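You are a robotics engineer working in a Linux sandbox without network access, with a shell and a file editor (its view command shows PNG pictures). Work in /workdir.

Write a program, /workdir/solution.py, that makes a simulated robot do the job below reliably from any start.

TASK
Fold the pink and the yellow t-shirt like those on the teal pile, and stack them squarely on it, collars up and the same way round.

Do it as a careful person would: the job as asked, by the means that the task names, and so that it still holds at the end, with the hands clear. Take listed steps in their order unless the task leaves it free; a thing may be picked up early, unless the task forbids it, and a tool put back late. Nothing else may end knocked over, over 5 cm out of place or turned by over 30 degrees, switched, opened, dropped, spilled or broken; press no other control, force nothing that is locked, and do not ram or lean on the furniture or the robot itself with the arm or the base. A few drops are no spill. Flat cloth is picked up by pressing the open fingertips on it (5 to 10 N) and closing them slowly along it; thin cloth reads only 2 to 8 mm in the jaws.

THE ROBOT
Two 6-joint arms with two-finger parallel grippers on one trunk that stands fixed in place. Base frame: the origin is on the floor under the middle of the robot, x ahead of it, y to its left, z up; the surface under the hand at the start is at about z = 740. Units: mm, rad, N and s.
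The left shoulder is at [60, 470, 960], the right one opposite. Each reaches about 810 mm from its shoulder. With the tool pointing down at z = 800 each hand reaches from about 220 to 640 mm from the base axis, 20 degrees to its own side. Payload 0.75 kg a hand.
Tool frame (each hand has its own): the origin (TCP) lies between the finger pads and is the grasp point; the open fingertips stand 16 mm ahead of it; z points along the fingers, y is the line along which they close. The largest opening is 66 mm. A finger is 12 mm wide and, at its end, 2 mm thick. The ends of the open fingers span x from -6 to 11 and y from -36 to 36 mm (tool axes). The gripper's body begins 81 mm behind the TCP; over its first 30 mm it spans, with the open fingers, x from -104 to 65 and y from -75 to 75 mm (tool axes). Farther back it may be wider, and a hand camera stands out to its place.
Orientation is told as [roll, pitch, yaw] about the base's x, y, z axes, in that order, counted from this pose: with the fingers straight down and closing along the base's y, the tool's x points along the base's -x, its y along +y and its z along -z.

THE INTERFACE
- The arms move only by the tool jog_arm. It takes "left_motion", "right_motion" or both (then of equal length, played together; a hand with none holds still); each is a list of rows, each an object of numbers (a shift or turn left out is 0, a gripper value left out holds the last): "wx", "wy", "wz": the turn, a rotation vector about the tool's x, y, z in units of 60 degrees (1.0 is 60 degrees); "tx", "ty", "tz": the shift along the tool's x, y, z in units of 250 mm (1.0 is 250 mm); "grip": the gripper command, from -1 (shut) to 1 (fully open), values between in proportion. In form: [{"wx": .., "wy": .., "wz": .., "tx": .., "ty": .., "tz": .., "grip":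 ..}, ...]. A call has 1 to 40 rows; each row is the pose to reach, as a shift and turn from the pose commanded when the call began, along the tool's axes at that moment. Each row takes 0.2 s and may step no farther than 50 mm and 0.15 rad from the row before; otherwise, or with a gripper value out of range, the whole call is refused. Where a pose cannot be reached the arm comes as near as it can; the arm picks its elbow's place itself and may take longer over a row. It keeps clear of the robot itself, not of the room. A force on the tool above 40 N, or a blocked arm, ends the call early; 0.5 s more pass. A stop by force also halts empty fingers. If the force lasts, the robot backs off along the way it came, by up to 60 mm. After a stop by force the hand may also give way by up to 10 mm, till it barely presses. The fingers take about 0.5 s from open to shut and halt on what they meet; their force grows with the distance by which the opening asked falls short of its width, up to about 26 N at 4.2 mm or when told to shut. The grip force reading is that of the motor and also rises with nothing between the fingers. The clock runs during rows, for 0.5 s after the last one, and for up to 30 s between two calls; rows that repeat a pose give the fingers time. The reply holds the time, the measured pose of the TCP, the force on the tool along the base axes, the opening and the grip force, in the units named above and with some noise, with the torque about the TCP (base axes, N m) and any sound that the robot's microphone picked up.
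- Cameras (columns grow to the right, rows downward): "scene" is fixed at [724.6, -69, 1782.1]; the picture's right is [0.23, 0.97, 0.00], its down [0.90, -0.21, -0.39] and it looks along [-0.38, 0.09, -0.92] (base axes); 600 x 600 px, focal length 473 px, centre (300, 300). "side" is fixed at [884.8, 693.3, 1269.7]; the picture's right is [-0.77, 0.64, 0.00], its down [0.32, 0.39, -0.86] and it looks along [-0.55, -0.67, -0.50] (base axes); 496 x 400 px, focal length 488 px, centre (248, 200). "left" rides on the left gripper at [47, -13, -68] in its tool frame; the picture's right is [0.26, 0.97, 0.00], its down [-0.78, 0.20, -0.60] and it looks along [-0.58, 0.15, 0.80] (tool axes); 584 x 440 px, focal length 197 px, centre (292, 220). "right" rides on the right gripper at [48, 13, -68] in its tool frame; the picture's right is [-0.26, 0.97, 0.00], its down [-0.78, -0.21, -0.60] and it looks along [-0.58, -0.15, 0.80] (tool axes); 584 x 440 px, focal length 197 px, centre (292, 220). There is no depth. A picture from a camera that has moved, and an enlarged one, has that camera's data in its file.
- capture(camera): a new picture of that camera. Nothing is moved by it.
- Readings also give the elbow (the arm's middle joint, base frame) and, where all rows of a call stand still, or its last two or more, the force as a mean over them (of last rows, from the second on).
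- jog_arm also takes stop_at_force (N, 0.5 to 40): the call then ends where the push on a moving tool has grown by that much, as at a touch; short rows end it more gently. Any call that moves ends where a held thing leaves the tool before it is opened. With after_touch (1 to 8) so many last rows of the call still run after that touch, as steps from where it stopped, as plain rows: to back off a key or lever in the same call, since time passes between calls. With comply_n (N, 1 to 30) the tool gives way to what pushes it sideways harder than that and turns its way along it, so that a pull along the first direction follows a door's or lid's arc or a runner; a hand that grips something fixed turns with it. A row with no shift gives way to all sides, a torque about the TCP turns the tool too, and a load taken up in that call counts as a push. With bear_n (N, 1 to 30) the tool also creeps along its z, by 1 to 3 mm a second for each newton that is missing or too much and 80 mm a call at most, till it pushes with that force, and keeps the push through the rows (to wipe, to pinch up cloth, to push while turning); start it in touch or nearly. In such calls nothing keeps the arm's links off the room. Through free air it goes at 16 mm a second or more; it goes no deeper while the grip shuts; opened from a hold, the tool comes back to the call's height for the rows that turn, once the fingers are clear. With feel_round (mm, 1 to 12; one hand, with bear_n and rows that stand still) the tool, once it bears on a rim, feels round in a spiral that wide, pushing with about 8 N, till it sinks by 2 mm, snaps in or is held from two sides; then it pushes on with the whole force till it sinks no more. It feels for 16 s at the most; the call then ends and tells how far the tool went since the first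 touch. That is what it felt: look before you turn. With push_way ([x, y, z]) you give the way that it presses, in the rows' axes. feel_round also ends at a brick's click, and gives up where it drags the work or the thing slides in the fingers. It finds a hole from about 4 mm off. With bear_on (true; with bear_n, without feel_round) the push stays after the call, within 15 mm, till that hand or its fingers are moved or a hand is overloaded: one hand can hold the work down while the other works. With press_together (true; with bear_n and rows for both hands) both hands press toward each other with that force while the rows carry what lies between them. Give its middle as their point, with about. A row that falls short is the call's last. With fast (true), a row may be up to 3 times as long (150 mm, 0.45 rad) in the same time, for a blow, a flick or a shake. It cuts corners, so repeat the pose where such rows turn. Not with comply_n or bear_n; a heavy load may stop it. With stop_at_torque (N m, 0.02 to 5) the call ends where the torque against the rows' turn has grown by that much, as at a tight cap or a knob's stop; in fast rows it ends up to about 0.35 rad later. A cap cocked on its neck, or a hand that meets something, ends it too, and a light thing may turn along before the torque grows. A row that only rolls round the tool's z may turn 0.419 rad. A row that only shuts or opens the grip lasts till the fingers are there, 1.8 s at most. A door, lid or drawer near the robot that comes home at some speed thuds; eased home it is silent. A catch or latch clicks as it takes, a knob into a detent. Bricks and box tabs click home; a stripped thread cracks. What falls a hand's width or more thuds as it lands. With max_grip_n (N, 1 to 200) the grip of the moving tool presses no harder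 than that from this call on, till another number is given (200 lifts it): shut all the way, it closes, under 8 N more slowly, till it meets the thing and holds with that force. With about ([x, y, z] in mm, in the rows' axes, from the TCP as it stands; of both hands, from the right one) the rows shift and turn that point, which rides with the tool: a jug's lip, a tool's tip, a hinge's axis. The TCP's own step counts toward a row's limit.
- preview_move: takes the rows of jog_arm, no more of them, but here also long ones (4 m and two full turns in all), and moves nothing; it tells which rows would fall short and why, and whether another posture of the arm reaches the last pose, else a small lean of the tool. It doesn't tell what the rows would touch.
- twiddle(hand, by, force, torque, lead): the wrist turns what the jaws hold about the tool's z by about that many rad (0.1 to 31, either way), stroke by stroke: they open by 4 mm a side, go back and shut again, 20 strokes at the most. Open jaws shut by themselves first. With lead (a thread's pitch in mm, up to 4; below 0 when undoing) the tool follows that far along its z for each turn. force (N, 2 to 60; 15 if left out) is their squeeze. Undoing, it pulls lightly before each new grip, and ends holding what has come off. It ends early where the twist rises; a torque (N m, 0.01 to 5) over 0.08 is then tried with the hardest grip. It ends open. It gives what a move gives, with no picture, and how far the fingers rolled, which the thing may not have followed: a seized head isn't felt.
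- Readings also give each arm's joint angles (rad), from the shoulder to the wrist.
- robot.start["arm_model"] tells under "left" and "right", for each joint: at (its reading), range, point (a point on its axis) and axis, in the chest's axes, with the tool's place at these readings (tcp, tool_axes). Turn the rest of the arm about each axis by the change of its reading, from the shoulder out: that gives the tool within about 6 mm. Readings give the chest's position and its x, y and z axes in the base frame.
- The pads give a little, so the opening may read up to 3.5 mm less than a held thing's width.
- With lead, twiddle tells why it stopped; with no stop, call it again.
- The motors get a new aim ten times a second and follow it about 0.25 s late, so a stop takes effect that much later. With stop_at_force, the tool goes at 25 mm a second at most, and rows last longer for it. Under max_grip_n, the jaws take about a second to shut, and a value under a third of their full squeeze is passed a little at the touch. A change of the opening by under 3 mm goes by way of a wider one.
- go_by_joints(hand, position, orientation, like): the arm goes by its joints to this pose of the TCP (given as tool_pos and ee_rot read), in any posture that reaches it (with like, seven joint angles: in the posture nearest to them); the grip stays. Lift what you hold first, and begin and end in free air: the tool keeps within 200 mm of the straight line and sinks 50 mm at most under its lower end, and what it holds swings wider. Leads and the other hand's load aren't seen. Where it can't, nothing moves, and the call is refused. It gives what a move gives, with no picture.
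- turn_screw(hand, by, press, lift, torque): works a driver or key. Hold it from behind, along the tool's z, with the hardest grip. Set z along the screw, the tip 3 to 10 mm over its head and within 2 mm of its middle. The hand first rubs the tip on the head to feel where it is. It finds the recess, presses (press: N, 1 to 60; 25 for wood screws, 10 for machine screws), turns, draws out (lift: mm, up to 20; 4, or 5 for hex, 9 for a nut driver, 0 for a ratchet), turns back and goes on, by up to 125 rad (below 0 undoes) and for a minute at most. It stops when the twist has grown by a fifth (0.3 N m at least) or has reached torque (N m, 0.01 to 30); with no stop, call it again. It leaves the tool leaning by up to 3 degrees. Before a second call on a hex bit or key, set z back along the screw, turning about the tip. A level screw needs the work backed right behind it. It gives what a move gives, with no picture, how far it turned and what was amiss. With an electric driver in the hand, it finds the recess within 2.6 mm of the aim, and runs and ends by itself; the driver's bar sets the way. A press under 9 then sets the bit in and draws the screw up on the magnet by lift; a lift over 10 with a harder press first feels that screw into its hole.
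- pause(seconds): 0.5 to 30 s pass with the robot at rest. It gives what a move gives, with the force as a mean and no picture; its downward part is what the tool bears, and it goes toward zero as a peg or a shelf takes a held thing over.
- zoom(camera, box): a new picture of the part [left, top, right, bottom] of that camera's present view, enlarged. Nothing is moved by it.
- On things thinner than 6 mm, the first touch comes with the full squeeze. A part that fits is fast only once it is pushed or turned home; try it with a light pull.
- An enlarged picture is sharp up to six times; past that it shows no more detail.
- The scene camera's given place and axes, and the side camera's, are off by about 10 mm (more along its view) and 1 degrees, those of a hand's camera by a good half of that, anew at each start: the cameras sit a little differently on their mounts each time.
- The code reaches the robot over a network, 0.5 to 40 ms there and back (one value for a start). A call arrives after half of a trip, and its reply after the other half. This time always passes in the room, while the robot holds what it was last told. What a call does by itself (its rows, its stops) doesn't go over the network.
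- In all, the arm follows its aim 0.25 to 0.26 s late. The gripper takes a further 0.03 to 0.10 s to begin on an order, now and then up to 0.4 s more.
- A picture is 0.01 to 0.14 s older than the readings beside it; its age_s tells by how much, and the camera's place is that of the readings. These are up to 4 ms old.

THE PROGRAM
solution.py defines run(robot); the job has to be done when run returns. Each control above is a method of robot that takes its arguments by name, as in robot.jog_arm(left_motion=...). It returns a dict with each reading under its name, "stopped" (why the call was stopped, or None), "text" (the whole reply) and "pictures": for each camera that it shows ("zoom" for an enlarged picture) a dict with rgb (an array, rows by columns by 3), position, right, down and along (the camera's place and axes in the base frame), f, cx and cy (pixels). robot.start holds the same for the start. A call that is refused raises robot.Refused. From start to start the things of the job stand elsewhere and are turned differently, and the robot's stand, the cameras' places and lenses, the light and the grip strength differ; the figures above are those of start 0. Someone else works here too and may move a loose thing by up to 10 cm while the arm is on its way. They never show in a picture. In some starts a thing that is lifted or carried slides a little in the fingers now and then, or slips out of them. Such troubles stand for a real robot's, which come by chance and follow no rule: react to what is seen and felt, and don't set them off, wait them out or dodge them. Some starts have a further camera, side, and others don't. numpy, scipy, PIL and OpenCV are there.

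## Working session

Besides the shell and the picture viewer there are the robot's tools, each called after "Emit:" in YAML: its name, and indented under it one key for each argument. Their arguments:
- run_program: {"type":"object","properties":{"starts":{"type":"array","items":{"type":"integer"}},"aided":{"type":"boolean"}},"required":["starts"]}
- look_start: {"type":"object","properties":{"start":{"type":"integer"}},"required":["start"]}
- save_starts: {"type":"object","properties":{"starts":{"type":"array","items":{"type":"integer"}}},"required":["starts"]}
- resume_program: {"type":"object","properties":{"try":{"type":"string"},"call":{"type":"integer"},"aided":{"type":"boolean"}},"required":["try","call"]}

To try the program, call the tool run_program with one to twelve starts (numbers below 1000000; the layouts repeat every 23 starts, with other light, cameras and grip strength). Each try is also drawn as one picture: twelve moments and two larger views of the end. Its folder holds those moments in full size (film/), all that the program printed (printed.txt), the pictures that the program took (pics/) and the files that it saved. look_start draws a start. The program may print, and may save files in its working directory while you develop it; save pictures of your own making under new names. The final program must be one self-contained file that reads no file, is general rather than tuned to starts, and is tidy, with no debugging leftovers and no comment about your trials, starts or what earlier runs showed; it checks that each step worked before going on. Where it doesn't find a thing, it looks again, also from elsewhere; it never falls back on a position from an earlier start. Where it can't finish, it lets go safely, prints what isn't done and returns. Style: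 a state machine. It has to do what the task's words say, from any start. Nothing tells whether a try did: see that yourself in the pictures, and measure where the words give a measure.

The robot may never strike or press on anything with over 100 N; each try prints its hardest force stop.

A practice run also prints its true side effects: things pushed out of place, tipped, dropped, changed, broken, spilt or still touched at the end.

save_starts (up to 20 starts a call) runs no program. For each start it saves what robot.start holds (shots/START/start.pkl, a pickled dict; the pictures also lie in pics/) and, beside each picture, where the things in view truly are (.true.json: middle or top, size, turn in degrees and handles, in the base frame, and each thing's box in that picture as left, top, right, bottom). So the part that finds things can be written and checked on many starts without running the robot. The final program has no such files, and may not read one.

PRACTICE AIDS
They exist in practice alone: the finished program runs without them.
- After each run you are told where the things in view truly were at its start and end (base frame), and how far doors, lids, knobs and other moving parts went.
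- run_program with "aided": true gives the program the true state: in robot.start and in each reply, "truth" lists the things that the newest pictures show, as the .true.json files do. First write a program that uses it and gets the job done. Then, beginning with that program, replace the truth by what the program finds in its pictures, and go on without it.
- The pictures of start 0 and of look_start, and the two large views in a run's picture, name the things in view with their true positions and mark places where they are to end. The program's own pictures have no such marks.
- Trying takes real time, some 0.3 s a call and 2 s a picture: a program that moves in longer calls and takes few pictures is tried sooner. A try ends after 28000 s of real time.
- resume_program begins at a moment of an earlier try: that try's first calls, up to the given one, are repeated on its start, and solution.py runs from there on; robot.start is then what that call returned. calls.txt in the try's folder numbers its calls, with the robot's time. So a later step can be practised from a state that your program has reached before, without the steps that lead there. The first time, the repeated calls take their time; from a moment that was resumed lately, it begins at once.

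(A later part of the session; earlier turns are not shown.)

```bash
cd /workdir && cat src/b_vision.py
```

```text
# -------------------------------------------------------------------- vision

MAP_ORIGIN, MAP_CELL, MAP_SIZE = vec(100, -850), 2., (475, 850)
PILE_LENGTH, PILE_WIDTH, PILE_HEIGHT = 212., 180., 42.


def seam(*corners):
    """Points 8 mm apart along a line on the flat shirt, each as (down from the collar, across from the middle)."""
    corners = np.array(corners, float)
    run = np.r_[0, np.cumsum(norm(np.diff(corners, axis=0)))]
    return np.stack([np.interp(np.arange(0, run[-1], 8), run, values) for values in corners.T], -1)


HEM_LINES = [seam((330, -156), (427, -155), (427, 155), (330, 156))]
SIDE_LINES = [seam((427, 0), (427, 155), (210, 158)),                                       # hem and side seam
              seam((45, 145), (25, 100), (15, 72), (9, 62), (0, 52), (6, 40), (12, 10)),    # shoulder and collar
              seam((170, 208), (104, 244), (66, 187))]                                      # sleeve


class Frame(namedtuple('Frame', 'origin angle hand', defaults=(1,))):
    """Axes on the table: the first points along angle, the second to its left, or its right with hand -1."""

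    @property
    def axes(self):
        return np.stack([toward(self.angle), self.hand * toward(self.angle + 90)])

    def point(self, along, across):
        return self.origin + np.stack(np.broadcast_arrays(along, across), -1) @ self.axes

    def local(self, points):
        return (points - self.origin) @ self.axes.T


Box = namedtuple('Box', 'frame length width')


def projection(picture):
    """The matrix that takes a point of the base frame to a pixel."""
    lens = np.array([[picture['f'], 0, picture['cx']], [0, picture['f'], picture['cy']], [0, 0, 1]])
    turn = np.stack([picture['right'], picture['down'], picture['along']])
    return lens @ np.c_[turn, -turn @ picture['position']]


def pixel(picture, point):
    u, v, depth = projection(picture) @ vec(*point, 1)
    return vec(u, v) / depth


def remounted(picture, error):
    """The picture with its camera shifted and turned by the six parts of the error."""
    turn = Rotation.from_rotvec(np.radians(error[3:])).as_matrix()
    return {**picture, 'position': picture['position'] + error[:3],
            **{axis: turn @ picture[axis] for axis in ('right', 'down', 'along')}}


def from_above(picture, height):
    """The picture as a map of the level plane at this height."""
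    x, y = MAP_ORIGIN
    plane = np.array([[MAP_CELL, 0, x], [0, MAP_CELL, y], [0, 0, TABLE_Z + height], [0, 0, 1]])
    rgb = cv2.GaussianBlur(np.maximum(picture['rgb'], 1).astype(np.uint8), (3, 3), .8)
    return cv2.warpPerspective(rgb, projection(picture) @ plane, MAP_SIZE,
                               flags=cv2.INTER_LINEAR | cv2.WARP_INVERSE_MAP)


def chroma(rgb):
    return -np.diff(np.log(rgb.astype(np.float32) + 4), axis=-1)


def cells(points):
    column, row = np.moveaxis(np.rint((points - MAP_ORIGIN) / MAP_CELL).astype(int), -1, 0)
    return row.clip(0, MAP_SIZE[1] - 1), column.clip(0, MAP_SIZE[0] - 1)


def points_of(mask):
    return np.argwhere(mask)[:, ::-1] * MAP_CELL + MAP_ORIGIN


def grid(first, second):
    return np.stack(np.meshgrid(first, second, indexing='ij'), -1)


def disc(radius):
    return cv2.getStructuringElement(cv2.MORPH_ELLIPSE, (2 * int(radius / MAP_CELL) + 1,) * 2)


def opened(mask, radius):
    return cv2.morphologyEx(mask.astype(np.uint8), cv2.MORPH_OPEN, disc(radius))


class Patch:
    """The cloth of one colour, seen from above."""

    def __init__(self, coloured, hidden):
        contours, _ = cv2.findContours(cv2.morphologyEx(coloured, cv2.MORPH_CLOSE, disc(6)),
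                                       cv2.RETR_EXTERNAL, cv2.CHAIN_APPROX_NONE)
        contour = max(contours, key=cv2.contourArea)
        self.mask = cv2.fillPoly(np.zeros_like(coloured), [contour], 1)
        self.outline = contour[:, 0] * MAP_CELL + MAP_ORIGIN
        self.edges = self.outline[cv2.dilate(hidden, disc(8))[cells(self.outline)] == 0]
        self.points = points_of(self.mask)
        self.middle = self.points.mean(0)
        self.area = len(self.points) * MAP_CELL ** 2
        within, without = (cv2.distanceTransform(mask, cv2.DIST_L2, 5) for mask in (self.mask, 1 - self.mask))
        self.depth = (within - without) * MAP_CELL
        self.printed = np.zeros_like(coloured)

    def inside(self, point, depth):
        """The point nearest to the given one that lies this deep in the cloth."""
        deep = self.points[self.depth[cells(self.points)] >= min(depth, self.depth.max())]
        return deep[norm(deep - point).argmin()]

    def extent(self, frame, axis, position, band=8):
        """Where the cloth begins and ends along one axis of the frame, at a position on the other."""
        local = frame.local(self.points)
        distance = np.abs(local[:, 1 - axis] - position)
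        values = local[distance < distance.min() + band, axis]
        return values.min(), values.max()

    def box(self, angle):
        """The rectangle that the cloth fills, its length taken along the side nearest to angle."""
        centre, _, turn = cv2.minAreaRect(self.outline.astype(np.float32))
        start = Frame(vec(*centre), angle + wrap(turn - angle, 90))

        def misfit(q):
            return (np.abs(Frame(q[:2], q[2]).local(self.outline)) - q[3:] / 2).max(1)

        size = np.ptp(start.local(self.outline), axis=0) - 10
        q = least_squares(misfit, [*centre, start.angle, *size], loss='soft_l1', f_scale=3).x
        return Box(Frame(q[:2], q[2]), *q[3:])

    def find(self, lines, hand, angles):
        """Lay lines of the flat shirt on the outline; gives the shirt's frame and the share of each line that fits."""
        line, starts = np.concatenate(lines), []
        inner = line + 25 * (vec(200, 0) - line) / norm(vec(200, 0) - line)[:, None]
        for angle in angles:
            turned = Frame(vec(0, 0), angle, hand)
            origins = self.outline[::2, None] - turned.point(427, 140)
            on, beside = (self.depth[cells(origins + turned.point(*points.T))] for points in (line, inner))
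            cost = (np.minimum(np.abs(on), 20) + 20 * (beside < 0)).mean(1)
            starts.append((cost.min(), *origins[cost.argmin(), 0], angle))

        def misfit(q, points=line):
            places = (Frame(q[:2], q[2], hand).point(*points.T) - MAP_ORIGIN) / MAP_CELL
            return ndimage.map_coordinates(self.depth, places.T[::-1], order=1, output=float, mode='nearest')

        q = least_squares(misfit, min(starts)[1:], loss='cauchy', f_scale=6, x_scale=[1, 1, .3]).x
        return Frame(q[:2], q[2], hand), [np.interp(np.abs(misfit(q, part)), [7, 20], [1, 0]).mean() for part in lines]

    def far_side(self):
        """Fit the far half of a shirt that lies across the table; its frame's second axis points away."""
        return max((self.find(SIDE_LINES, hand, np.arange(-27, 28, 3) - 90 * hand) for hand in (1, -1)),
                   key=lambda found: sum(found[1]))

    def shows_hem(self):
        return self.find(HEM_LINES, 1, np.arange(-30, 31, 3))[1][0] > .9

    def far_tip(self, side):
        """The index of the outline's point that sticks out most, away from the robot and to this side."""
        return (self.outline @ vec(1, .7 * side)).argmax()

    def beside(self, index, distance, side):
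        """The point at this distance from an outline's point, going along the far edge to this side."""
        onward = np.roll(self.outline, -index, axis=0)[::-side]
        return onward[(norm(onward - self.outline[index]) > distance).argmax()]

    def print_share(self, frame, along, across):
        """How much of this part of the cloth shows the white print."""
        return self.printed[cells(frame.point(*grid(np.arange(*along, 2), np.arange(*across, 2)).T))].mean()


class Eyes:
    """The scene camera."""

    def __init__(self, robot):
        self.robot = robot
        self.error = np.zeros(6)
        self.whole = robot.start['pictures']['scene']
        self.tone, self.brightness = vec(0, 0), 0.

    def capture(self):
        self.whole = remounted(self.robot.capture(camera='scene')['pictures']['scene'], self.error)
        return self.whole

    def zoom(self, xy, size):
        u, v, depth = projection(self.whole) @ vec(*xy, TABLE_Z, 1)
        rows, columns = self.whole['rgb'].shape[:2]
        half = int(min(size / 2 * self.whole['f'] / depth, rows / 2, columns / 2))
        u, v = int(np.clip(u / depth, half, columns - half)), int(np.clip(v / depth, half, rows - half))
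        reply = self.robot.zoom(camera='scene', box=[u - half, v - half, u + half, v + half])
        return remounted(reply['pictures']['zoom'], self.error)

    def survey_table(self):
        """Learn the table's colour and give the x of its near edge."""
        view = from_above(self.capture(), 0)
        top = view[cells(grid(np.arange(470, 780, 6), np.arange(-250, 250, 6)))].reshape(-1, 3)
        top = top[top[:, 1] > .75 * np.percentile(top[:, 1], 75)]
        self.tone, self.brightness = np.median(chroma(top), 0), np.median(top[:, 1])
        xs = np.arange(130, 560, 2.)
        profile = np.median(view[cells(grid(xs, np.arange(-110, 110, 2)))], axis=1)
        unlike = 3 * norm(chroma(profile) - self.tone) + np.abs(np.log((profile[:, 1] + 4) / self.brightness))
        step = np.minimum(unlike[:-6], .8) - unlike[6:]
        beyond = np.maximum.accumulate(unlike[::-1])[::-1][6:]
        return xs[3:-3][(step - beyond).argmax()]

    def patch(self, picture, colour, height):
        view = from_above(picture, height)
        red, yellow = np.moveaxis(chroma(view) - self.tone, -1, 0)
        strength = {'yellow': np.where(red > -.15, yellow / .64, 0),
                    'pink': np.where((red > .08) & (yellow < .05), (red - yellow) / .66, 0),
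                    'teal': -red / .85}[colour]
        strength = strength * np.interp(view[..., 1], [240, 252], [1, 2])       # glare washes colours out
        lit = view.max(-1) > .27 * self.brightness
        sure = opened((strength > .3) & lit, 8) > 0
        if sure.sum() * MAP_CELL ** 2 < 2500:
            return None
        level = min(1, np.percentile(strength[sure], 35))
        coloured = opened((strength > .45 * level) & lit, 4)
        patch = Patch(coloured, opened((view.max(-1) < .45 * self.brightness) & (coloured == 0), 6))
        patch.printed = (strength < .55 * level) & (view[..., 1] > .8 * self.brightness) & (patch.depth > 4)
        return patch

    def look(self, colour, height=4.):
        """The cloth of this colour, from an enlarged picture, or None."""
        rough = self.patch(self.capture(), colour, height)
        if rough is None:
            return None
        low, high = rough.outline.min(0), rough.outline.max(0)
        return self.patch(self.zoom((low + high) / 2, norm(high - low) + 100), colour, height)

    def has_moved(self, colour, patch, height=4.):
        now = self.patch(self.capture(), colour, height)
        return now is not None and (cv2.dilate(patch.mask, disc(10))[cells(now.points)] == 0).sum() > 350

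    def fingertip(self, picture, pose):
        """The pixel at which the picture shows the tips of shut fingers, or None."""
        tip = pose.tip
        sight = tip - picture['position']
        forward = unit((pose.axes[:, 2] - sight * pose.axes[2, 2] / sight[2])[:2])
        view = from_above(picture, tip[2] - TABLE_Z)
        dark = points_of((view.max(-1) < .5 * self.brightness) & (view[..., 1] < 1.4 * view[..., 0] + 8))
        dark = dark[norm(dark - tip[:2]) < 70]
        if len(dark) < 30:
            return None
        ahead = dark @ forward
        end = dark[ahead > ahead.max() - 6]
        if norm(np.ptp(end, axis=0)) > 26 or norm(end - tip[:2]).max() > 67:
            return None
        return pixel(picture, vec(*(end.mean(0) + 4 * forward), tip[2]))

    def pile(self):
        """The frame of the teal pile's top (along it toward the collar), or None."""
        patch = self.look('teal', PILE_HEIGHT - 3)
        if patch is None or len(patch.edges) < 60:
            return None
        camera = self.whole['position']
        shrink = (PILE_HEIGHT - 8) / (camera[2] - TABLE_Z)
        half = vec(PILE_LENGTH, PILE_WIDTH) / 2

        def misfit(q):
            frame = Frame(q[:2], q[2])
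            below, local = frame.local(camera[:2]), frame.local(patch.edges)
            high, low = half + shrink * np.maximum(0, below - half), -half + shrink * np.minimum(0, below + half)
            return np.maximum(local - high, low - local).max(1)

        corner = vec(patch.edges[:, 0].min() + half[0], patch.edges[:, 1].max() - half[1])
        q = least_squares(misfit, [*corner, 0], loss='cauchy', f_scale=3).x
        return Frame(q[:2], q[2])


def fit_errors(sightings, touches):
    """The joint offsets and the camera error that best explain where fingertips were seen and met the table."""
    usual = vec(*[1.1, .6, .6, 2.7, 2.7] * 2, 7, 7, 15, .7, .7, .7)

    def split(q):
        return dict(zip(HANDS, (q * usual)[:10].reshape(2, 5))), (q * usual)[10:]

    def misfit(q):
        offsets, error = split(q)
        seen = [(pixel(remounted(picture, error), with_joints_turned(h, pose, offsets[h]).tip) - spot) * 900 / picture['f']
                for h, pose, picture, spot in sightings]
        felt = [with_joints_turned(h, pose, offsets[h]).lowest - TABLE_Z for h, pose in touches]
        return np.concatenate([1.5 * q, felt, *seen])

    q = least_squares(misfit, np.zeros(16), loss='soft_l1', f_scale=4, ftol=1e-3).x
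    return split(least_squares(misfit, q, loss='cauchy', f_scale=4, ftol=1e-4).x)
```

```bash
cd /workdir && cat src/c_job.py; cat dev/shim.py; cat dev/h1.py; cat dev/b.sh
```

```text
# ----------------------------------------------------------------- the job

NEAREST_X = 235.
MAX_PICKS, MAX_SPREADS, MAX_RETRIES = 6, 8, 3


class Shirt:
    def __init__(self, colour):
        self.colour = colour
        self.hand = None        # the hand on whose side it is shaken out
        self.shift = 0.         # how far to the left it is laid down next
        self.span = 0.          # distance between the hands with the cloth taut
        self.collar = 0.        # direction in which the collar lies
        self.bundle = None      # its frame on the table once it is folded
        self.visits = Counter()


class Job:
    """A state machine: each state is a method that returns the next state, or None at the end."""

    def __init__(self, robot):
        self.arms, self.eyes = Arms(robot), Eyes(robot)
        self.unfolded, self.folded, self.stacked = [Shirt('pink'), Shirt('yellow')], [], []
        self.edge = self.near = 0.
        self.free = self.home = self.pile = None
        self.undone = []

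    @property
    def shirt(self):
        return self.unfolded[0] if self.unfolded else self.folded[-1]

    def run(self, state):
        failures = 0
        while state:
            try:
                state, failures = state(), 0
            except Mishap as mishap:
                print(f'{state.__name__}: {mishap}')
                failures += 1
                self.put_down()
                if self.unfolded and state != self.survey:
                    state = self.pick if failures > 1 or state in (self.trail, self.stretch, self.spread) else state
                elif failures >= MAX_RETRIES:
                    state = None

    # ------------------------------------------------------------ helpers

    def put_down(self):
        """Lay down what the hands hold, open them and clear the table."""
        arms = self.arms
        for _ in range(MAX_RETRIES):
            try:
                held = arms.holding()
                arms.move(Leg({h: at(h, arms.aim[h].tip[:2], max(150, arms.aim[h].tip[2] - TABLE_Z))
                               for h in HANDS}), aside(*(h for h in HANDS if h not in held)))
                if held:
                    y = 110 * (len(held) - 1)
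                    arms.move(Leg({h: at(h, (self.near + 150, SIDE[h] * y), 480) for h in held}),
                              Leg({h: at(h, (self.near + 110, SIDE[h] * 150), 30) for h in held}))
                    arms.release(*held)
                return
            except Mishap as mishap:
                print(f'put_down: {mishap}')

    def see(self, shirt=None, height=4.):
        colour = (shirt or self.shirt).colour
        patch = self.eyes.look(colour, height)
        if patch is None:
            self.arms.move(parked(*(h for h in HANDS if not self.arms.holds(h))), Leg(dict(self.arms.aim)))
            patch = self.eyes.look(colour, height)
        if patch is None:
            raise Mishap(f'the {colour} shirt is not in view')
        return patch

    def pinch(self, patch, wishes, opening=.1, check=True):
        """Pinch the cloth on the table; wishes gives (point, heading, tilt) for each hand."""
        arms, push = self.arms, 1.
        for attempt in range(MAX_RETRIES):
            poses = {}
            for hand, (point, *posture) in wishes.items():
                point = patch.inside(point, 8 + 6 * attempt)
                if overreach(hand, point) > 25:
                    raise Mishap(f'the cloth at {point.round()} is beyond the {hand} hand')
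                poses[hand] = at(hand, point - 5 * toward(radial(hand, point)), 0, *posture)
            if not attempt:
                arms.move(Leg(raised(poses, 90), opening, step=110), Leg(raised(poses, 45)))
                if check and self.eyes.has_moved(self.shirt.colour, patch):
                    raise Mishap('the shirt has been moved')
            low = pressed(poses, push)
            try:
                arms.move(Leg(raised(poses, 25), opening + .15 * attempt, rows=3 if attempt else 1),
                          Leg(low, rows=2), Leg(raised(low, -1), SHUT))
                push += .25
            except Mishap:
                push -= .35
                continue
            wishes = {h: wish for h, wish in wishes.items() if not arms.holds(h)}
            if not wishes:
                return
        raise Mishap('the fingers did not catch the cloth')

    def laying_x(self, margin):
        """Where the hands end when they lay the shirt down, so that its far side stays in reach."""
        return max(min(self.near + margin, 430), self.edge + 15)

    def lay(self, ends, hang, end_height=6.):
        """Let the shirt, which hangs this long, touch down far out and draw it toward the robot up to ends."""
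        def both(x, height, step=70.):
            return Leg({h: at(h, (x, ends[h][1]), height) for h in HANDS}, step=step)

        end = ends[LEFT][0]
        out = min(end + hang + 60, *(farthest_x(h, ends[h][1], hang + 45) for h in HANDS))
        self.arms.move(both(out - 80, hang), both(out, hang + 45), rest(3), both(out - 45, hang + 5, 50),
                       both(end + 55, end_height + 69, 55),
                       Leg({h: at(h, ends[h], end_height, radial(h, ends[h]) / 2) for h in HANDS}, step=40))
        self.arms.require_hold(*HANDS)

    def slide(self, hand, start, goal, top, heading):
        """Press the open fingertips on a thing this high and draw it along; gives how far the hand went."""
        def pose(xy):
            return {hand: at(hand, xy, top, heading, 25)}

        arms = self.arms
        arms.move(Leg(raised(pose(start), 110), OPEN, step=110), Leg(raised(pose(start), 30), rows=2),
                  Leg(pressed(pose(start), 1.5), rows=3))
        began = arms.measured(hand).tip[:2]
        arms.move(*(Leg(pressed(pose(xy), 1.5), step=30) for xy in np.linspace(start, goal, 4)[1:]))
        goal = goal + np.clip(goal - start - (arms.measured(hand).tip[:2] - began), -45, 45)
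        arms.move(Leg(pressed(pose(goal), 1.5), step=30))
        went = arms.measured(hand).tip[:2] - began
        arms.move(Leg(raised(pose(start + went), 20), rows=2), Leg(raised(pose(start + went), 120)), parked(hand))
        return went

    # ------------------------------------------------------------ getting ready

    def survey(self):
        """Find the table's edge, the shirts and a free place between them."""
        self.arms.move(parked(*HANDS))
        self.edge = self.eyes.survey_table()
        spans = {shirt: self.see(shirt).outline[:, 1] for shirt in self.unfolded}
        left, right = self.unfolded = sorted(spans, key=lambda shirt: -spans[shirt].mean())
        left.hand, right.hand = HANDS
        self.free = vec(max(self.edge + 80, 410), np.clip((spans[left].min() + spans[right].max()) / 2, -50, 50))
        return self.calibrate

    def feel_table(self, poses):
        """Lower the shut fingers step by step until the table holds them; gives each hand's reading there."""
        arms, touches = self.arms, {}
        arms.move(Leg(raised(poses, 70), SHUT, step=110), Leg(raised(poses, 22), rows=2))
        for height in range(15, -42, -7):
            before = {h: arms.measured(h).tip[2] for h in poses if h not in touches}
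            if before:
                arms.move(Leg({h: poses[h].shifted(z=height) for h in before}))
                touches.update({h: arms.read(h) for h in before if before[h] - arms.measured(h).tip[2] < 2.5
                                and arms.reply[f'{h}_contact_force'][2] > 5})
        arms.move(Leg(raised(poses, 70)))
        return touches.items()

    def calibrate(self):
        """Show the fingertips to the camera and touch the table, to learn the errors of the joints and the camera."""
        arms, eyes, (x, y) = self.arms, self.eyes, self.free
        sightings, touches = [], []
        for roll, places in ((-90, [(620, 300, 45), (x + 90, 130, 15)]),
                             (90, [(x + 40, 300, -90), (690, 110, -55), (x + 20, 75, -95)])):
            arms.move(aside(*HANDS))
            for out, across, heading in places:
                arms.move(Leg({h: at(h, (out, across * SIDE[h]), 170, heading * SIDE[h], 80, roll * SIDE[h])
                               for h in HANDS}, SHUT, step=110), rest(1))
                picture = eyes.zoom((out, 0), 2.5 * across + 330)
                sightings += [(h, arms.read(h), picture, eyes.fingertip(picture, arms.read(h))) for h in HANDS]
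        sightings = [sighting for sighting in sightings if sighting[3] is not None]
        arms.move(Leg({h: at(h, (x, y + 130 * SIDE[h]), 200) for h in HANDS}, step=110))
        for out, across, heading, tilt in ((0, 110, -45, -10), (0, 70, -90, 45), (60, 80, -40, 40), (50, 110, 5, 30)):
            touches += self.feel_table({h: at(h, (x + out, y + across * SIDE[h]), 0, heading * SIDE[h], tilt)
                                        for h in HANDS})
        offsets, eyes.error = fit_errors(sightings, touches)
        arms.set_offsets(offsets)
        arms.move(aside(*HANDS), parked(*HANDS))
        self.edge = eyes.survey_table()
        self.near = max(self.edge, 250)
        self.home = eyes.pile()
        return self.make_room

    def make_room(self):
        """Slide the waiting shirt outward, off the part of the table that folding needs."""
        waiting = self.unfolded[1]
        patch, side = self.see(waiting, 15), SIDE[waiting.hand]
        lack = np.interp(self.near, [300, 440], [320, 390]) - (side * patch.outline[:, 1]).min()
        if lack > 20:
            start = patch.middle - vec(0, 30 * side)
            self.slide(waiting.hand, start, start + vec(0, side * lack), 14, 0)
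        return self.pick

    # ------------------------------------------------------------ shaking out

    def pick(self):
        """Pinch the tip of cloth that sticks out most."""
        shirt = self.shirt
        shirt.visits = Counter(pick=shirt.visits['pick'] + 1)
        if shirt.visits['pick'] > MAX_PICKS:
            return None
        patch = self.see(height=8)
        outline = patch.edges[patch.edges[:, 0] > max(self.edge, 205)]
        outline = outline[overreach(shirt.hand, outline) < 0]
        if not len(outline):
            raise Mishap('no part of the shirt is in reach')
        tip = outline[norm(outline - patch.middle).argmax()]
        self.pinch(patch, {shirt.hand: (patch.inside(tip, 14),)}, .4)
        return self.trail

    def trail(self):
        """Hang the shirt from one hand, trail it on the table and pinch its far end with the other."""
        arms = self.arms
        hand = arms.holding()[0]
        other, side = OTHER[hand], SIDE[hand]
        x = np.clip(self.edge + 140, 380, 545)
        y = -side * np.interp(x, [380, 545], [45, 75])
        end = (max(x, self.edge + 140), y + 440 * side)
        arms.move(Leg({hand: at(hand, arms.aim[hand].tip[:2], max(200, arms.aim[hand].tip[2] - TABLE_Z)),
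                       **aside(other).poses}),
                  Leg({hand: at(hand, (x - 30, y + 200 * side), 520)}, step=90), Leg({hand: at(hand, (x, y), 515)}),
                  rest(3), Leg({hand: at(hand, (x, y + 60 * side), 435)}, step=50),
                  Leg({hand: at(hand, end, 35, -45 * side, 20)}, step=60))
        arms.require_hold(hand)
        patch = self.see(height=8)
        outline = patch.edges[(patch.edges[:, 0] > max(self.edge, NEAREST_X)) & (overreach(other, patch.edges) < 15)]
        if not len(outline):
            raise Mishap('the trailing end is out of reach')
        tip = outline[norm(outline - arms.aim[hand].tip[:2]).argmax()]
        self.pinch(patch, {other: (patch.inside(tip, 11),)}, .25)
        self.shirt.shift = 0.
        return self.stretch

    def stretch(self):
        """Draw the hands apart until the cloth is taut; the span tells whether they hold one side of it."""
        arms, shirt = self.arms, self.shirt
        asked, lift = 290, [Leg(raised(arms.aim, 90))]
        while True:
            arms.move(*lift, Leg({h: at(h, (self.near / 2 + 350, SIDE[h] * asked / 2), 360, -30 * SIDE[h], 50)
                                  for h in HANDS}, rows=2, step=80), rest(1))
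            if len(arms.holding()) == 1:
                return self.trail
            arms.require_hold(*HANDS)
            shirt.span = norm(arms.measured(LEFT).tip - arms.measured(RIGHT).tip)
            if asked - shirt.span > 30 or asked > 520:
                return self.spread
            asked, lift = shirt.span + 66, []

    def spread(self):
        """Lay the shirt out and shift one hand: from the cuffs to a hem corner, from there to the shoulder above it."""
        arms, shirt = self.arms, self.shirt
        shirt.visits['spread'] += 1
        if shirt.visits['spread'] > MAX_SPREADS:
            raise Mishap('no side of the shirt was found')
        by_side = shirt.span < 400
        x = self.laying_x(45) if by_side else max(self.edge + 45, NEAREST_X + 15)
        self.lay({h: vec(x, shirt.shift + SIDE[h] * (shirt.span / 2 - 12)) for h in HANDS},
                 375 if by_side else 330, 12)
        patch = self.see()
        frame, fits = patch.far_side()
        if by_side and min(fits[:2]) > .6 and abs(wrap(frame.angle - 90, 180)) < 22:
            arms.release(*HANDS)
            return self.first_side
        if patch.shows_hem():
            hand = OTHER[shirt.hand]
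            point = patch.outline[patch.far_tip(SIDE[hand])]
            shift = -SIDE[hand] * np.clip(70 - crossing(x + 240), 0, 150)
        else:
            tips = {h: patch.far_tip(-SIDE[h]) for h in HANDS}
            hand = max(HANDS, key=lambda h: (patch.outline[tips[h]] - vec(0, shirt.shift)) @ vec(1, -.7 * SIDE[h]))
            point, shift = patch.beside(tips[hand], 120, SIDE[hand]), 0.
        point = patch.inside(point, 12)
        if overreach(hand, point) > 12:
            lack = 25 - crossing(point[0]) - SIDE[hand] * point[1]
            shirt.shift = np.clip(shirt.shift + SIDE[hand] * .8 * lack, -170, 170)
            arms.move(Leg(raised(arms.aim, 90)))
            return self.spread
        arms.move(Leg({hand: arms.aim[hand]}, AJAR), Leg({hand: arms.aim[hand].shifted(z=110)}, step=40))
        self.pinch(patch, {hand: (point,)}, .2, check=False)
        shirt.shift = shift
        return self.stretch

    # ------------------------------------------------------------ folding

    def turn_over(self, patch, frame, across, end):
        """Pinch hem and shoulder on the far side, lift the shirt and lay it down on its other face."""
        shoulder = frame.point(np.clip(patch.extent(frame, 0, across[0])[0], 15, 70) + 11, across[0])
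        hem = frame.point(np.clip(patch.extent(frame, 0, across[1])[1], 390, 445) - 11, across[1])
        points = dict(zip(HANDS, sorted((hem, shoulder), key=lambda point: -point[1])))
        self.pinch(patch, {h: (points[h], radial(h, points[h]) / 3) for h in HANDS})
        self.arms.move(Leg(raised(self.arms.aim, 60)))
        self.arms.require_hold(*HANDS)
        self.lay({h: end + vec(0, SIDE[h] * (norm(hem - shoulder) / 2 - 9)) for h in HANDS}, across[1] + 225)
        self.arms.release(*HANDS)

    def first_side(self):
        """Turn the shirt over until it lies flat and face up, then once more with one side folded in."""
        shirt, patch = self.shirt, self.see()
        frame, fits = patch.far_side()
        shirt.visits['turn'] += 1
        if min(fits[:2]) < .5 or patch.area < 70000 or shirt.visits['turn'] > 5:
            return self.pick
        hem_side = np.sign(frame.axes[0, 1])
        if min(fits[:2]) < .75 or patch.print_share(frame, (75, 215), (-25, 60)) < .02:
            self.turn_over(patch, frame, (125, 142), vec(self.laying_x(30), 20 * hem_side))
            return self.first_side
        hem_y = np.interp(self.near, [300, 440], [180, 95])
        self.turn_over(patch, frame, (108, 106), vec(self.laying_x(40) + 5, (hem_y - 185) * hem_side))
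        return self.second_side

    def second_side(self):
        """Fold the far side and its sleeve in."""
        patch = self.see()
        frame, fits = patch.far_side()
        folds = [patch.extent(frame, 1, down)[0] for down in (70, 220, 380)]
        if min(fits) < .65 or min(folds) < -125 or max(folds) > -60:
            return self.first_side
        local = frame.local(patch.outline)
        cuff = patch.outline[np.where(np.abs(local[:, 0] - 120) < 55, local[:, 1], 0).argmax()]
        sleeve = patch.inside(cuff, 18)
        hem = frame.point(np.clip(patch.extent(frame, 0, 138)[1], 390, 445) - 14, 140)
        starts = dict(zip(HANDS, sorted((hem, sleeve), key=lambda point: -point[1])))
        for h in HANDS:
            starts[h][0] = min(starts[h][0], farthest_x(h, starts[h][1], 0) + 3)
        self.pinch(patch, {h: (starts[h],) for h in HANDS})
        ways = {h: 2 * (frame.local(starts[h])[1] - 100) for h in HANDS}
        self.arms.move(*(Leg({h: at(h, starts[h] - frame.axes[1] * ways[h] * (2 * k + 1 - np.cos(np.pi * k)) / 4,
                                    .4 * ways[h] * np.sin(np.pi * k) + 12 * k) for h in HANDS}, step=45)
                         for k in np.linspace(0, 1, 9)[1:]))
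        self.arms.release(*HANDS)
        self.shirt.collar = frame.angle + 180
        return self.halve

    def halve(self):
        """Fold the hem over onto the shoulders."""
        arms, shirt, patch = self.arms, self.shirt, self.see(height=8)
        frame, length, width = patch.box(shirt.collar + 180)
        if not (370 < length < 470 and 150 < width < 220):
            return self.pick
        far = LEFT if frame.axes[0, 1] > 0 else RIGHT
        near, side = OTHER[far], SIDE[far]
        frame = frame._replace(hand=-side)
        low, high = patch.extent(frame, 1, length / 2 - 25)
        across = {near: low + 18, far: high - 18}
        posture = {near: (75 * side, 46), far: (-70 * side, 30)}
        corners = {h: frame.point(patch.extent(frame, 0, across[h])[1] - 16, across[h]) for h in HANDS}
        self.pinch(patch, {h: (corners[h], *posture[h]) for h in HANDS}, .3)

        def hem_at(along, height):
            return Leg({h: at(h, frame.point(along, .92 * across[h]), height, *posture[h]) for h in HANDS}, step=45)

        drawn = (min(195, crossing(corners[near][0], 230) - 5) - side * frame.origin[1])
        arms.move(Leg(raised(arms.aim, 50)), hem_at(drawn - 15, 150), hem_at(drawn, 230))
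        arms.require_hold(*HANDS)
        collar = np.percentile(frame.local(self.see().outline)[:, 0], 1)
        arms.move(*(hem_at(collar + 235 - 165 * np.sin(a), 180 * np.cos(a) + 20 * np.sin(a))
                    for a in np.radians([0, 20, 40, 60, 75, 90])))
        arms.require_hold(*HANDS)
        arms.release(*HANDS)
        return self.swing

    def swing(self):
        """Turn the folded shirt with two fingertips until its open end faces the robot."""
        shirt, patch = self.shirt, self.see(height=12)
        frame, length, width = patch.box(shirt.collar)
        if not (170 < length < 255 and 150 < width < 225):
            return self.pick
        shirt.collar, shirt.bundle = frame.angle, frame
        turn = wrap(180 - frame.angle)
        shirt.visits['swing'] += 1
        if abs(turn) < 10 or shirt.visits['swing'] > MAX_RETRIES:
            return self.set_aside
        turn *= 1.07
        goal, first = vec(self.bundle_x(), 0), frame.angle + 45 + 90 * round((45 - turn / 2 - frame.angle) / 90)

        def tips(k, height):
            centre = frame.origin + k * (goal - frame.origin)
            return {h: at(h, centre + 78 * SIDE[h] * toward(first + k * turn), 0, -70 * SIDE[h], 38).shifted(z=height)
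                    for h in HANDS}

        self.arms.move(Leg(tips(0, 90), SHUT, step=110), Leg(tips(0, 35)), Leg(tips(0, -8), rows=2),
                       *(Leg(tips(k, -8), step=30) for k in np.linspace(0, 1, 7)[1:]), Leg(tips(1, 90)),
                       aside(*HANDS))
        shirt.collar += turn / 1.07
        return self.swing

    def bundle_x(self):
        return min(self.near + 120, max(self.edge + 85, 520))

    def set_aside(self):
        """Slide the first folded shirt out of the way of the second."""
        shirt = self.shirt
        if len(self.unfolded) > 1:
            goal = vec(max(self.bundle_x(), self.edge + 115), 440 * SIDE[shirt.hand])
            went = self.slide(shirt.hand, shirt.bundle.origin, goal, 7, -20 * SIDE[shirt.hand])
            shirt.bundle = shirt.bundle._replace(origin=shirt.bundle.origin + went)
        self.folded.append(self.unfolded.pop(0))
        return self.pick if self.unfolded else None


def run(robot):
    job = Job(robot)
    job.run(job.survey)


# ===== dev shim
import pickle, glob, time, traceback, functools
np.set_printoptions(precision=0, suppress=True, linewidth=200)
def log(*a):
    with open('log.txt', 'a') as f: f.write(' '.join(map(str, a)) + '\n')
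class Proxy:
    def __init__(s, r): s.r, s.n, s.start, s.Refused, s.t, s.truth = r, 0, r.start, r.Refused, 0, None
    def __getattr__(s, k):
        def f(**kw):
            o = getattr(s.r, k)(**kw); s.n += 1; s.t = o.get('t', s.t); s.truth = o.get('truth') or s.truth; return o
        return f
G = {'state': '', 'hist': [], 'k': 0}
def _wrap(cls, name, after):
    f = getattr(cls, name)
    @functools.wraps(f)
    def g(s, *a, **k):
        o = f(s, *a, **k); after(s, o, *a, **k); return o
    setattr(cls, name, g)
_move = Arms.move
def move(s, *legs):
    try: _move(s, *legs)
    finally:
        L = s.reply; ex = [l for l in L['text'].split('\n') if not l.startswith(('t:', 'left_', 'right_', 'chest')) and 'joints allow' not in l]
        log(f"  mv#{s.robot.n} t{L['t']}", *[f"{h[0]}:{s.measured(h).tip-vec(0,0,740)} e{s.measured(h).tcp-s.aim[h].tcp} Fz{L[h+'_contact_force'][2]:.0f} w{L[h+'_gripper_width']}" for h in HANDS], L['stopped'] or '', (ex, [L[h+'_joint angles'] for h in HANDS]) if ex else '')
Arms.move = move
def _save(s, o, picture, colour, height):
    G['view'] = (picture, height, 0, o)
_wrap(Eyes, 'patch', _save)
def _look(s, o, colour, height=4.):
    if o is None: return
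    G['k'] += 1; G['name'] = f"v{G['k']:02d}_{s.robot.n}_{G['state']}"; p, h, off, _ = G['view']
    G['im'] = from_above(p, h)[..., ::-1].copy(); G['mid'] = (o.outline.min(0) + o.outline.max(0)) / 2; _flush()
    pickle.dump(dict(picture={k: v for k, v in p.items() if k != 'rgb'}, png=cv2.imencode('.png', p['rgb'])[1], height=h, offset=off, tone=s.tone, brightness=s.brightness, colour=colour), open(G['name'] + '.pkl', 'wb'))
def _flush():
    r, c = cells(G['mid']); im = np.pad(G['im'], ((170, 170), (170, 170), (0, 0)))
    cv2.imwrite(G['name'] + '.jpg', im[r:r + 340, c:c + 340].transpose(1, 0, 2)[::-1, ::-1])
def _px(p): return tuple(int(v) for v in cells(p)[::-1])
def _poly(P): cv2.polylines(G['im'], [np.array([_px(p) for p in P])], True, (255, 0, 0), 1); _flush()
_wrap(Eyes, 'look', _look)
def _fs(s, o):
    log('  fit', o[0].point(213, 0), f'{o[0].angle:.0f}', '/'.join('%.0f' % (100 * v) for v in o[1]), f'A{s.area/1000:.0f} p{s.print_share(o[0], (75, 215), (-25, 60)):.2f}', *[round(s.extent(o[0], 1, d)[0]) for d in (70, 220, 380)])
    if min(o[1][:2]) > .4:
        for l in SIDE_LINES: cv2.polylines(G['im'], [np.array([_px(p) for p in o[0].point(*l.T)])], False, (255, 0, 0), 1)
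    _flush()
_wrap(Patch, 'far_side', _fs)
def _bx(s, o, a):
    log('  box', o.frame.origin, f'{o.frame.angle:.0f} {o.length:.0f}x{o.width:.0f} ext', np.ptp(o.frame.local(s.outline), axis=0)); _poly([o.frame.point(i * o.length / 2, j * o.width / 2) for i, j in ((1, 1), (1, -1), (-1, -1), (-1, 1))])
_wrap(Patch, 'box', _bx)
_wrap(Eyes, 'pile', lambda s, o, *a: o and (log('  pile', o.origin, round(o.angle, 1)), _poly([o.point(i * 106, j * 90) for i, j in ((1, 1), (1, -1), (-1, -1), (-1, 1))])))
_pinch = Job.pinch
def pinch(s, patch, wishes, *a, **k):
    for w in wishes.values(): cv2.circle(G['im'], _px(w[0]), 4, (255, 0, 0), -1)
    _flush(); log('  pinch', {h: w[0] for h, w in wishes.items()}); return _pinch(s, patch, wishes, *a, **k)
Job.pinch = pinch
def _state(name):
    f = getattr(Job, name)
    @functools.wraps(f)
    def g(s):
        r = s.arms.robot; G['state'] = name; log(f'STATE {name} call {r.n} t {r.t}' + (f' span {s.shirt.span:.0f}' if name in ('walk','spread') else f' edge {s.edge:.0f}' if name=='make_room' else ''))
        d = {k: v for k, v in vars(s).items() if k not in ('arms', 'eyes')}
        G['hist'].append(dict(n=r.n, t=s.arms.reply['t'], k=G['k'], state=name, job=enc(d), aim=enc(s.arms.aim), sent=enc(s.arms.sent), offsets=s.arms.offsets, eyes={k: v for k, v in vars(s.eyes).items() if k not in ('robot', 'whole')}, pos=[s.arms.reply[h + '_tool_pos'] for h in HANDS]))
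        pickle.dump(G['hist'], open('state.pkl', 'wb'))
        if STOP(s, name): return None
        return f(s)
    setattr(Job, name, g)
def enc(o):
    if isinstance(o, Shirt): return ('@Shirt', enc(vars(o)))
    if isinstance(o, (Pose, Frame, Box)): return ('@' + type(o).__name__, [enc(v) for v in o])
    if type(o) is dict: return {k: enc(v) for k, v in o.items()}
    return [enc(v) for v in o] if type(o) is list else o
def dec(o):
    if type(o) is tuple and isinstance(o[0], str) and o[0][0] == '@':
        if o[0] != '@Shirt': return globals()[o[0][1:]](*dec(o[1]))
        s = Shirt(''); vars(s).update(dec(o[1])); return s
    if type(o) is dict: return {k: dec(v) for k, v in o.items()}
    return [dec(v) for v in o] if type(o) is list else o
STOP = lambda job, name: False
SETUP = lambda job: None
def run(robot):
    try:
        for n, f in list(vars(Job).items()):
            if callable(f) and not hasattr(f, '__wrapped__') and f.__code__.co_argcount == 1 and n not in ('put_down', 'bundle_x', 'report') and not n.startswith('_'): _state(n)
        r = Proxy(robot); resumed = 'left_tool_pos' not in r.start or r.start['t'] > 1
        if resumed: r.start = {**robot.pause(seconds=.5), 'pictures': robot.capture(camera='scene')['pictures']}
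        job = Job(r); state = 'survey'
        if resumed:
            H = [h for f in sorted(glob.glob('/workdir/runs/*/state.pkl')) for h in pickle.load(open(f, 'rb'))]
            h = min(H, key=lambda h: round(abs(h['t'] + .6 - r.start['t']) + norm(np.array(h['pos']) - [r.start[k + '_tool_pos'] for k in HANDS]).sum(), 1))
            vars(job).update(dec(h['job'])); job.arms.aim = dec(h['aim']); job.arms.sent = dec(h['sent']); job.arms.offsets = h['offsets']; vars(job.eyes).update(h['eyes']); state = h['state']; r.n = h['n'] + 2; G['k'] = h['k']
        job.run(getattr(job, SETUP(job) or state)); log('END', r.t)
    except Exception as e:
        log(traceback.format_exc())
print = log
_fe = fit_errors
def fit_errors(S, T):
    o, e = _fe(S, T); f = lambda a: ','.join('%.1f' % v for v in a); g = lambda a: ','.join('%.0f' % v for v in a)
    log('  cal', f(o[LEFT]), f(o[RIGHT]), f(e))
    log('  res', g(norm(pixel(remounted(p, e), with_joints_turned(h, q, o[h]).tip) - u) * 900 / p['f'] for h, q, p, u in S), g(with_joints_turned(h, q, o[h]).lowest - 740 for h, q in T))
    return o, e
def STOP(job,name):
    if name=='make_room' and not G.get('rev') and int(job.edge)%4: job.unfolded.reverse()
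    G['rev']=name=='make_room'
    return name=='set_aside' or job.arms.robot.t>190
#!/bin/bash
# build dev solution: src + shim + stdin
cd /workdir; cat src/a_motion.py src/b_vision.py src/c_job.py dev/shim.py - > solution.py; python3 -m py_compile solution.py
```

```bash
cd /workdir; ls dev; ls runs | tail -30
```

```text
b.sh
cal.py
cov.py
e_cal.py
e_pinch.py
e_sc.py
e_tr.py
e_u.py
ed.py
fake.py
g.py
grid.py
h1.py
l.sh
lib.py
mont.py
off.py
pin.py
reg.py
s.sh
shim.py
t_col.py
t_find.py
t_vis.py
td.py
tile.py
top.py
vp.py
x.sh
052_start22
052_start3
052_start8
053_start1
053_start15
053_start16
053_start19
053_start20
053_start22
053_start3
053_start8
054_start1
054_start15
054_start16
054_start20
054_start22
054_start8
055_start15
055_start16
055_start19
055_start20
055_start8
056_start1
056_start15
056_start16
056_start19
056_start20
056_start22
056_start3
056_start8
```

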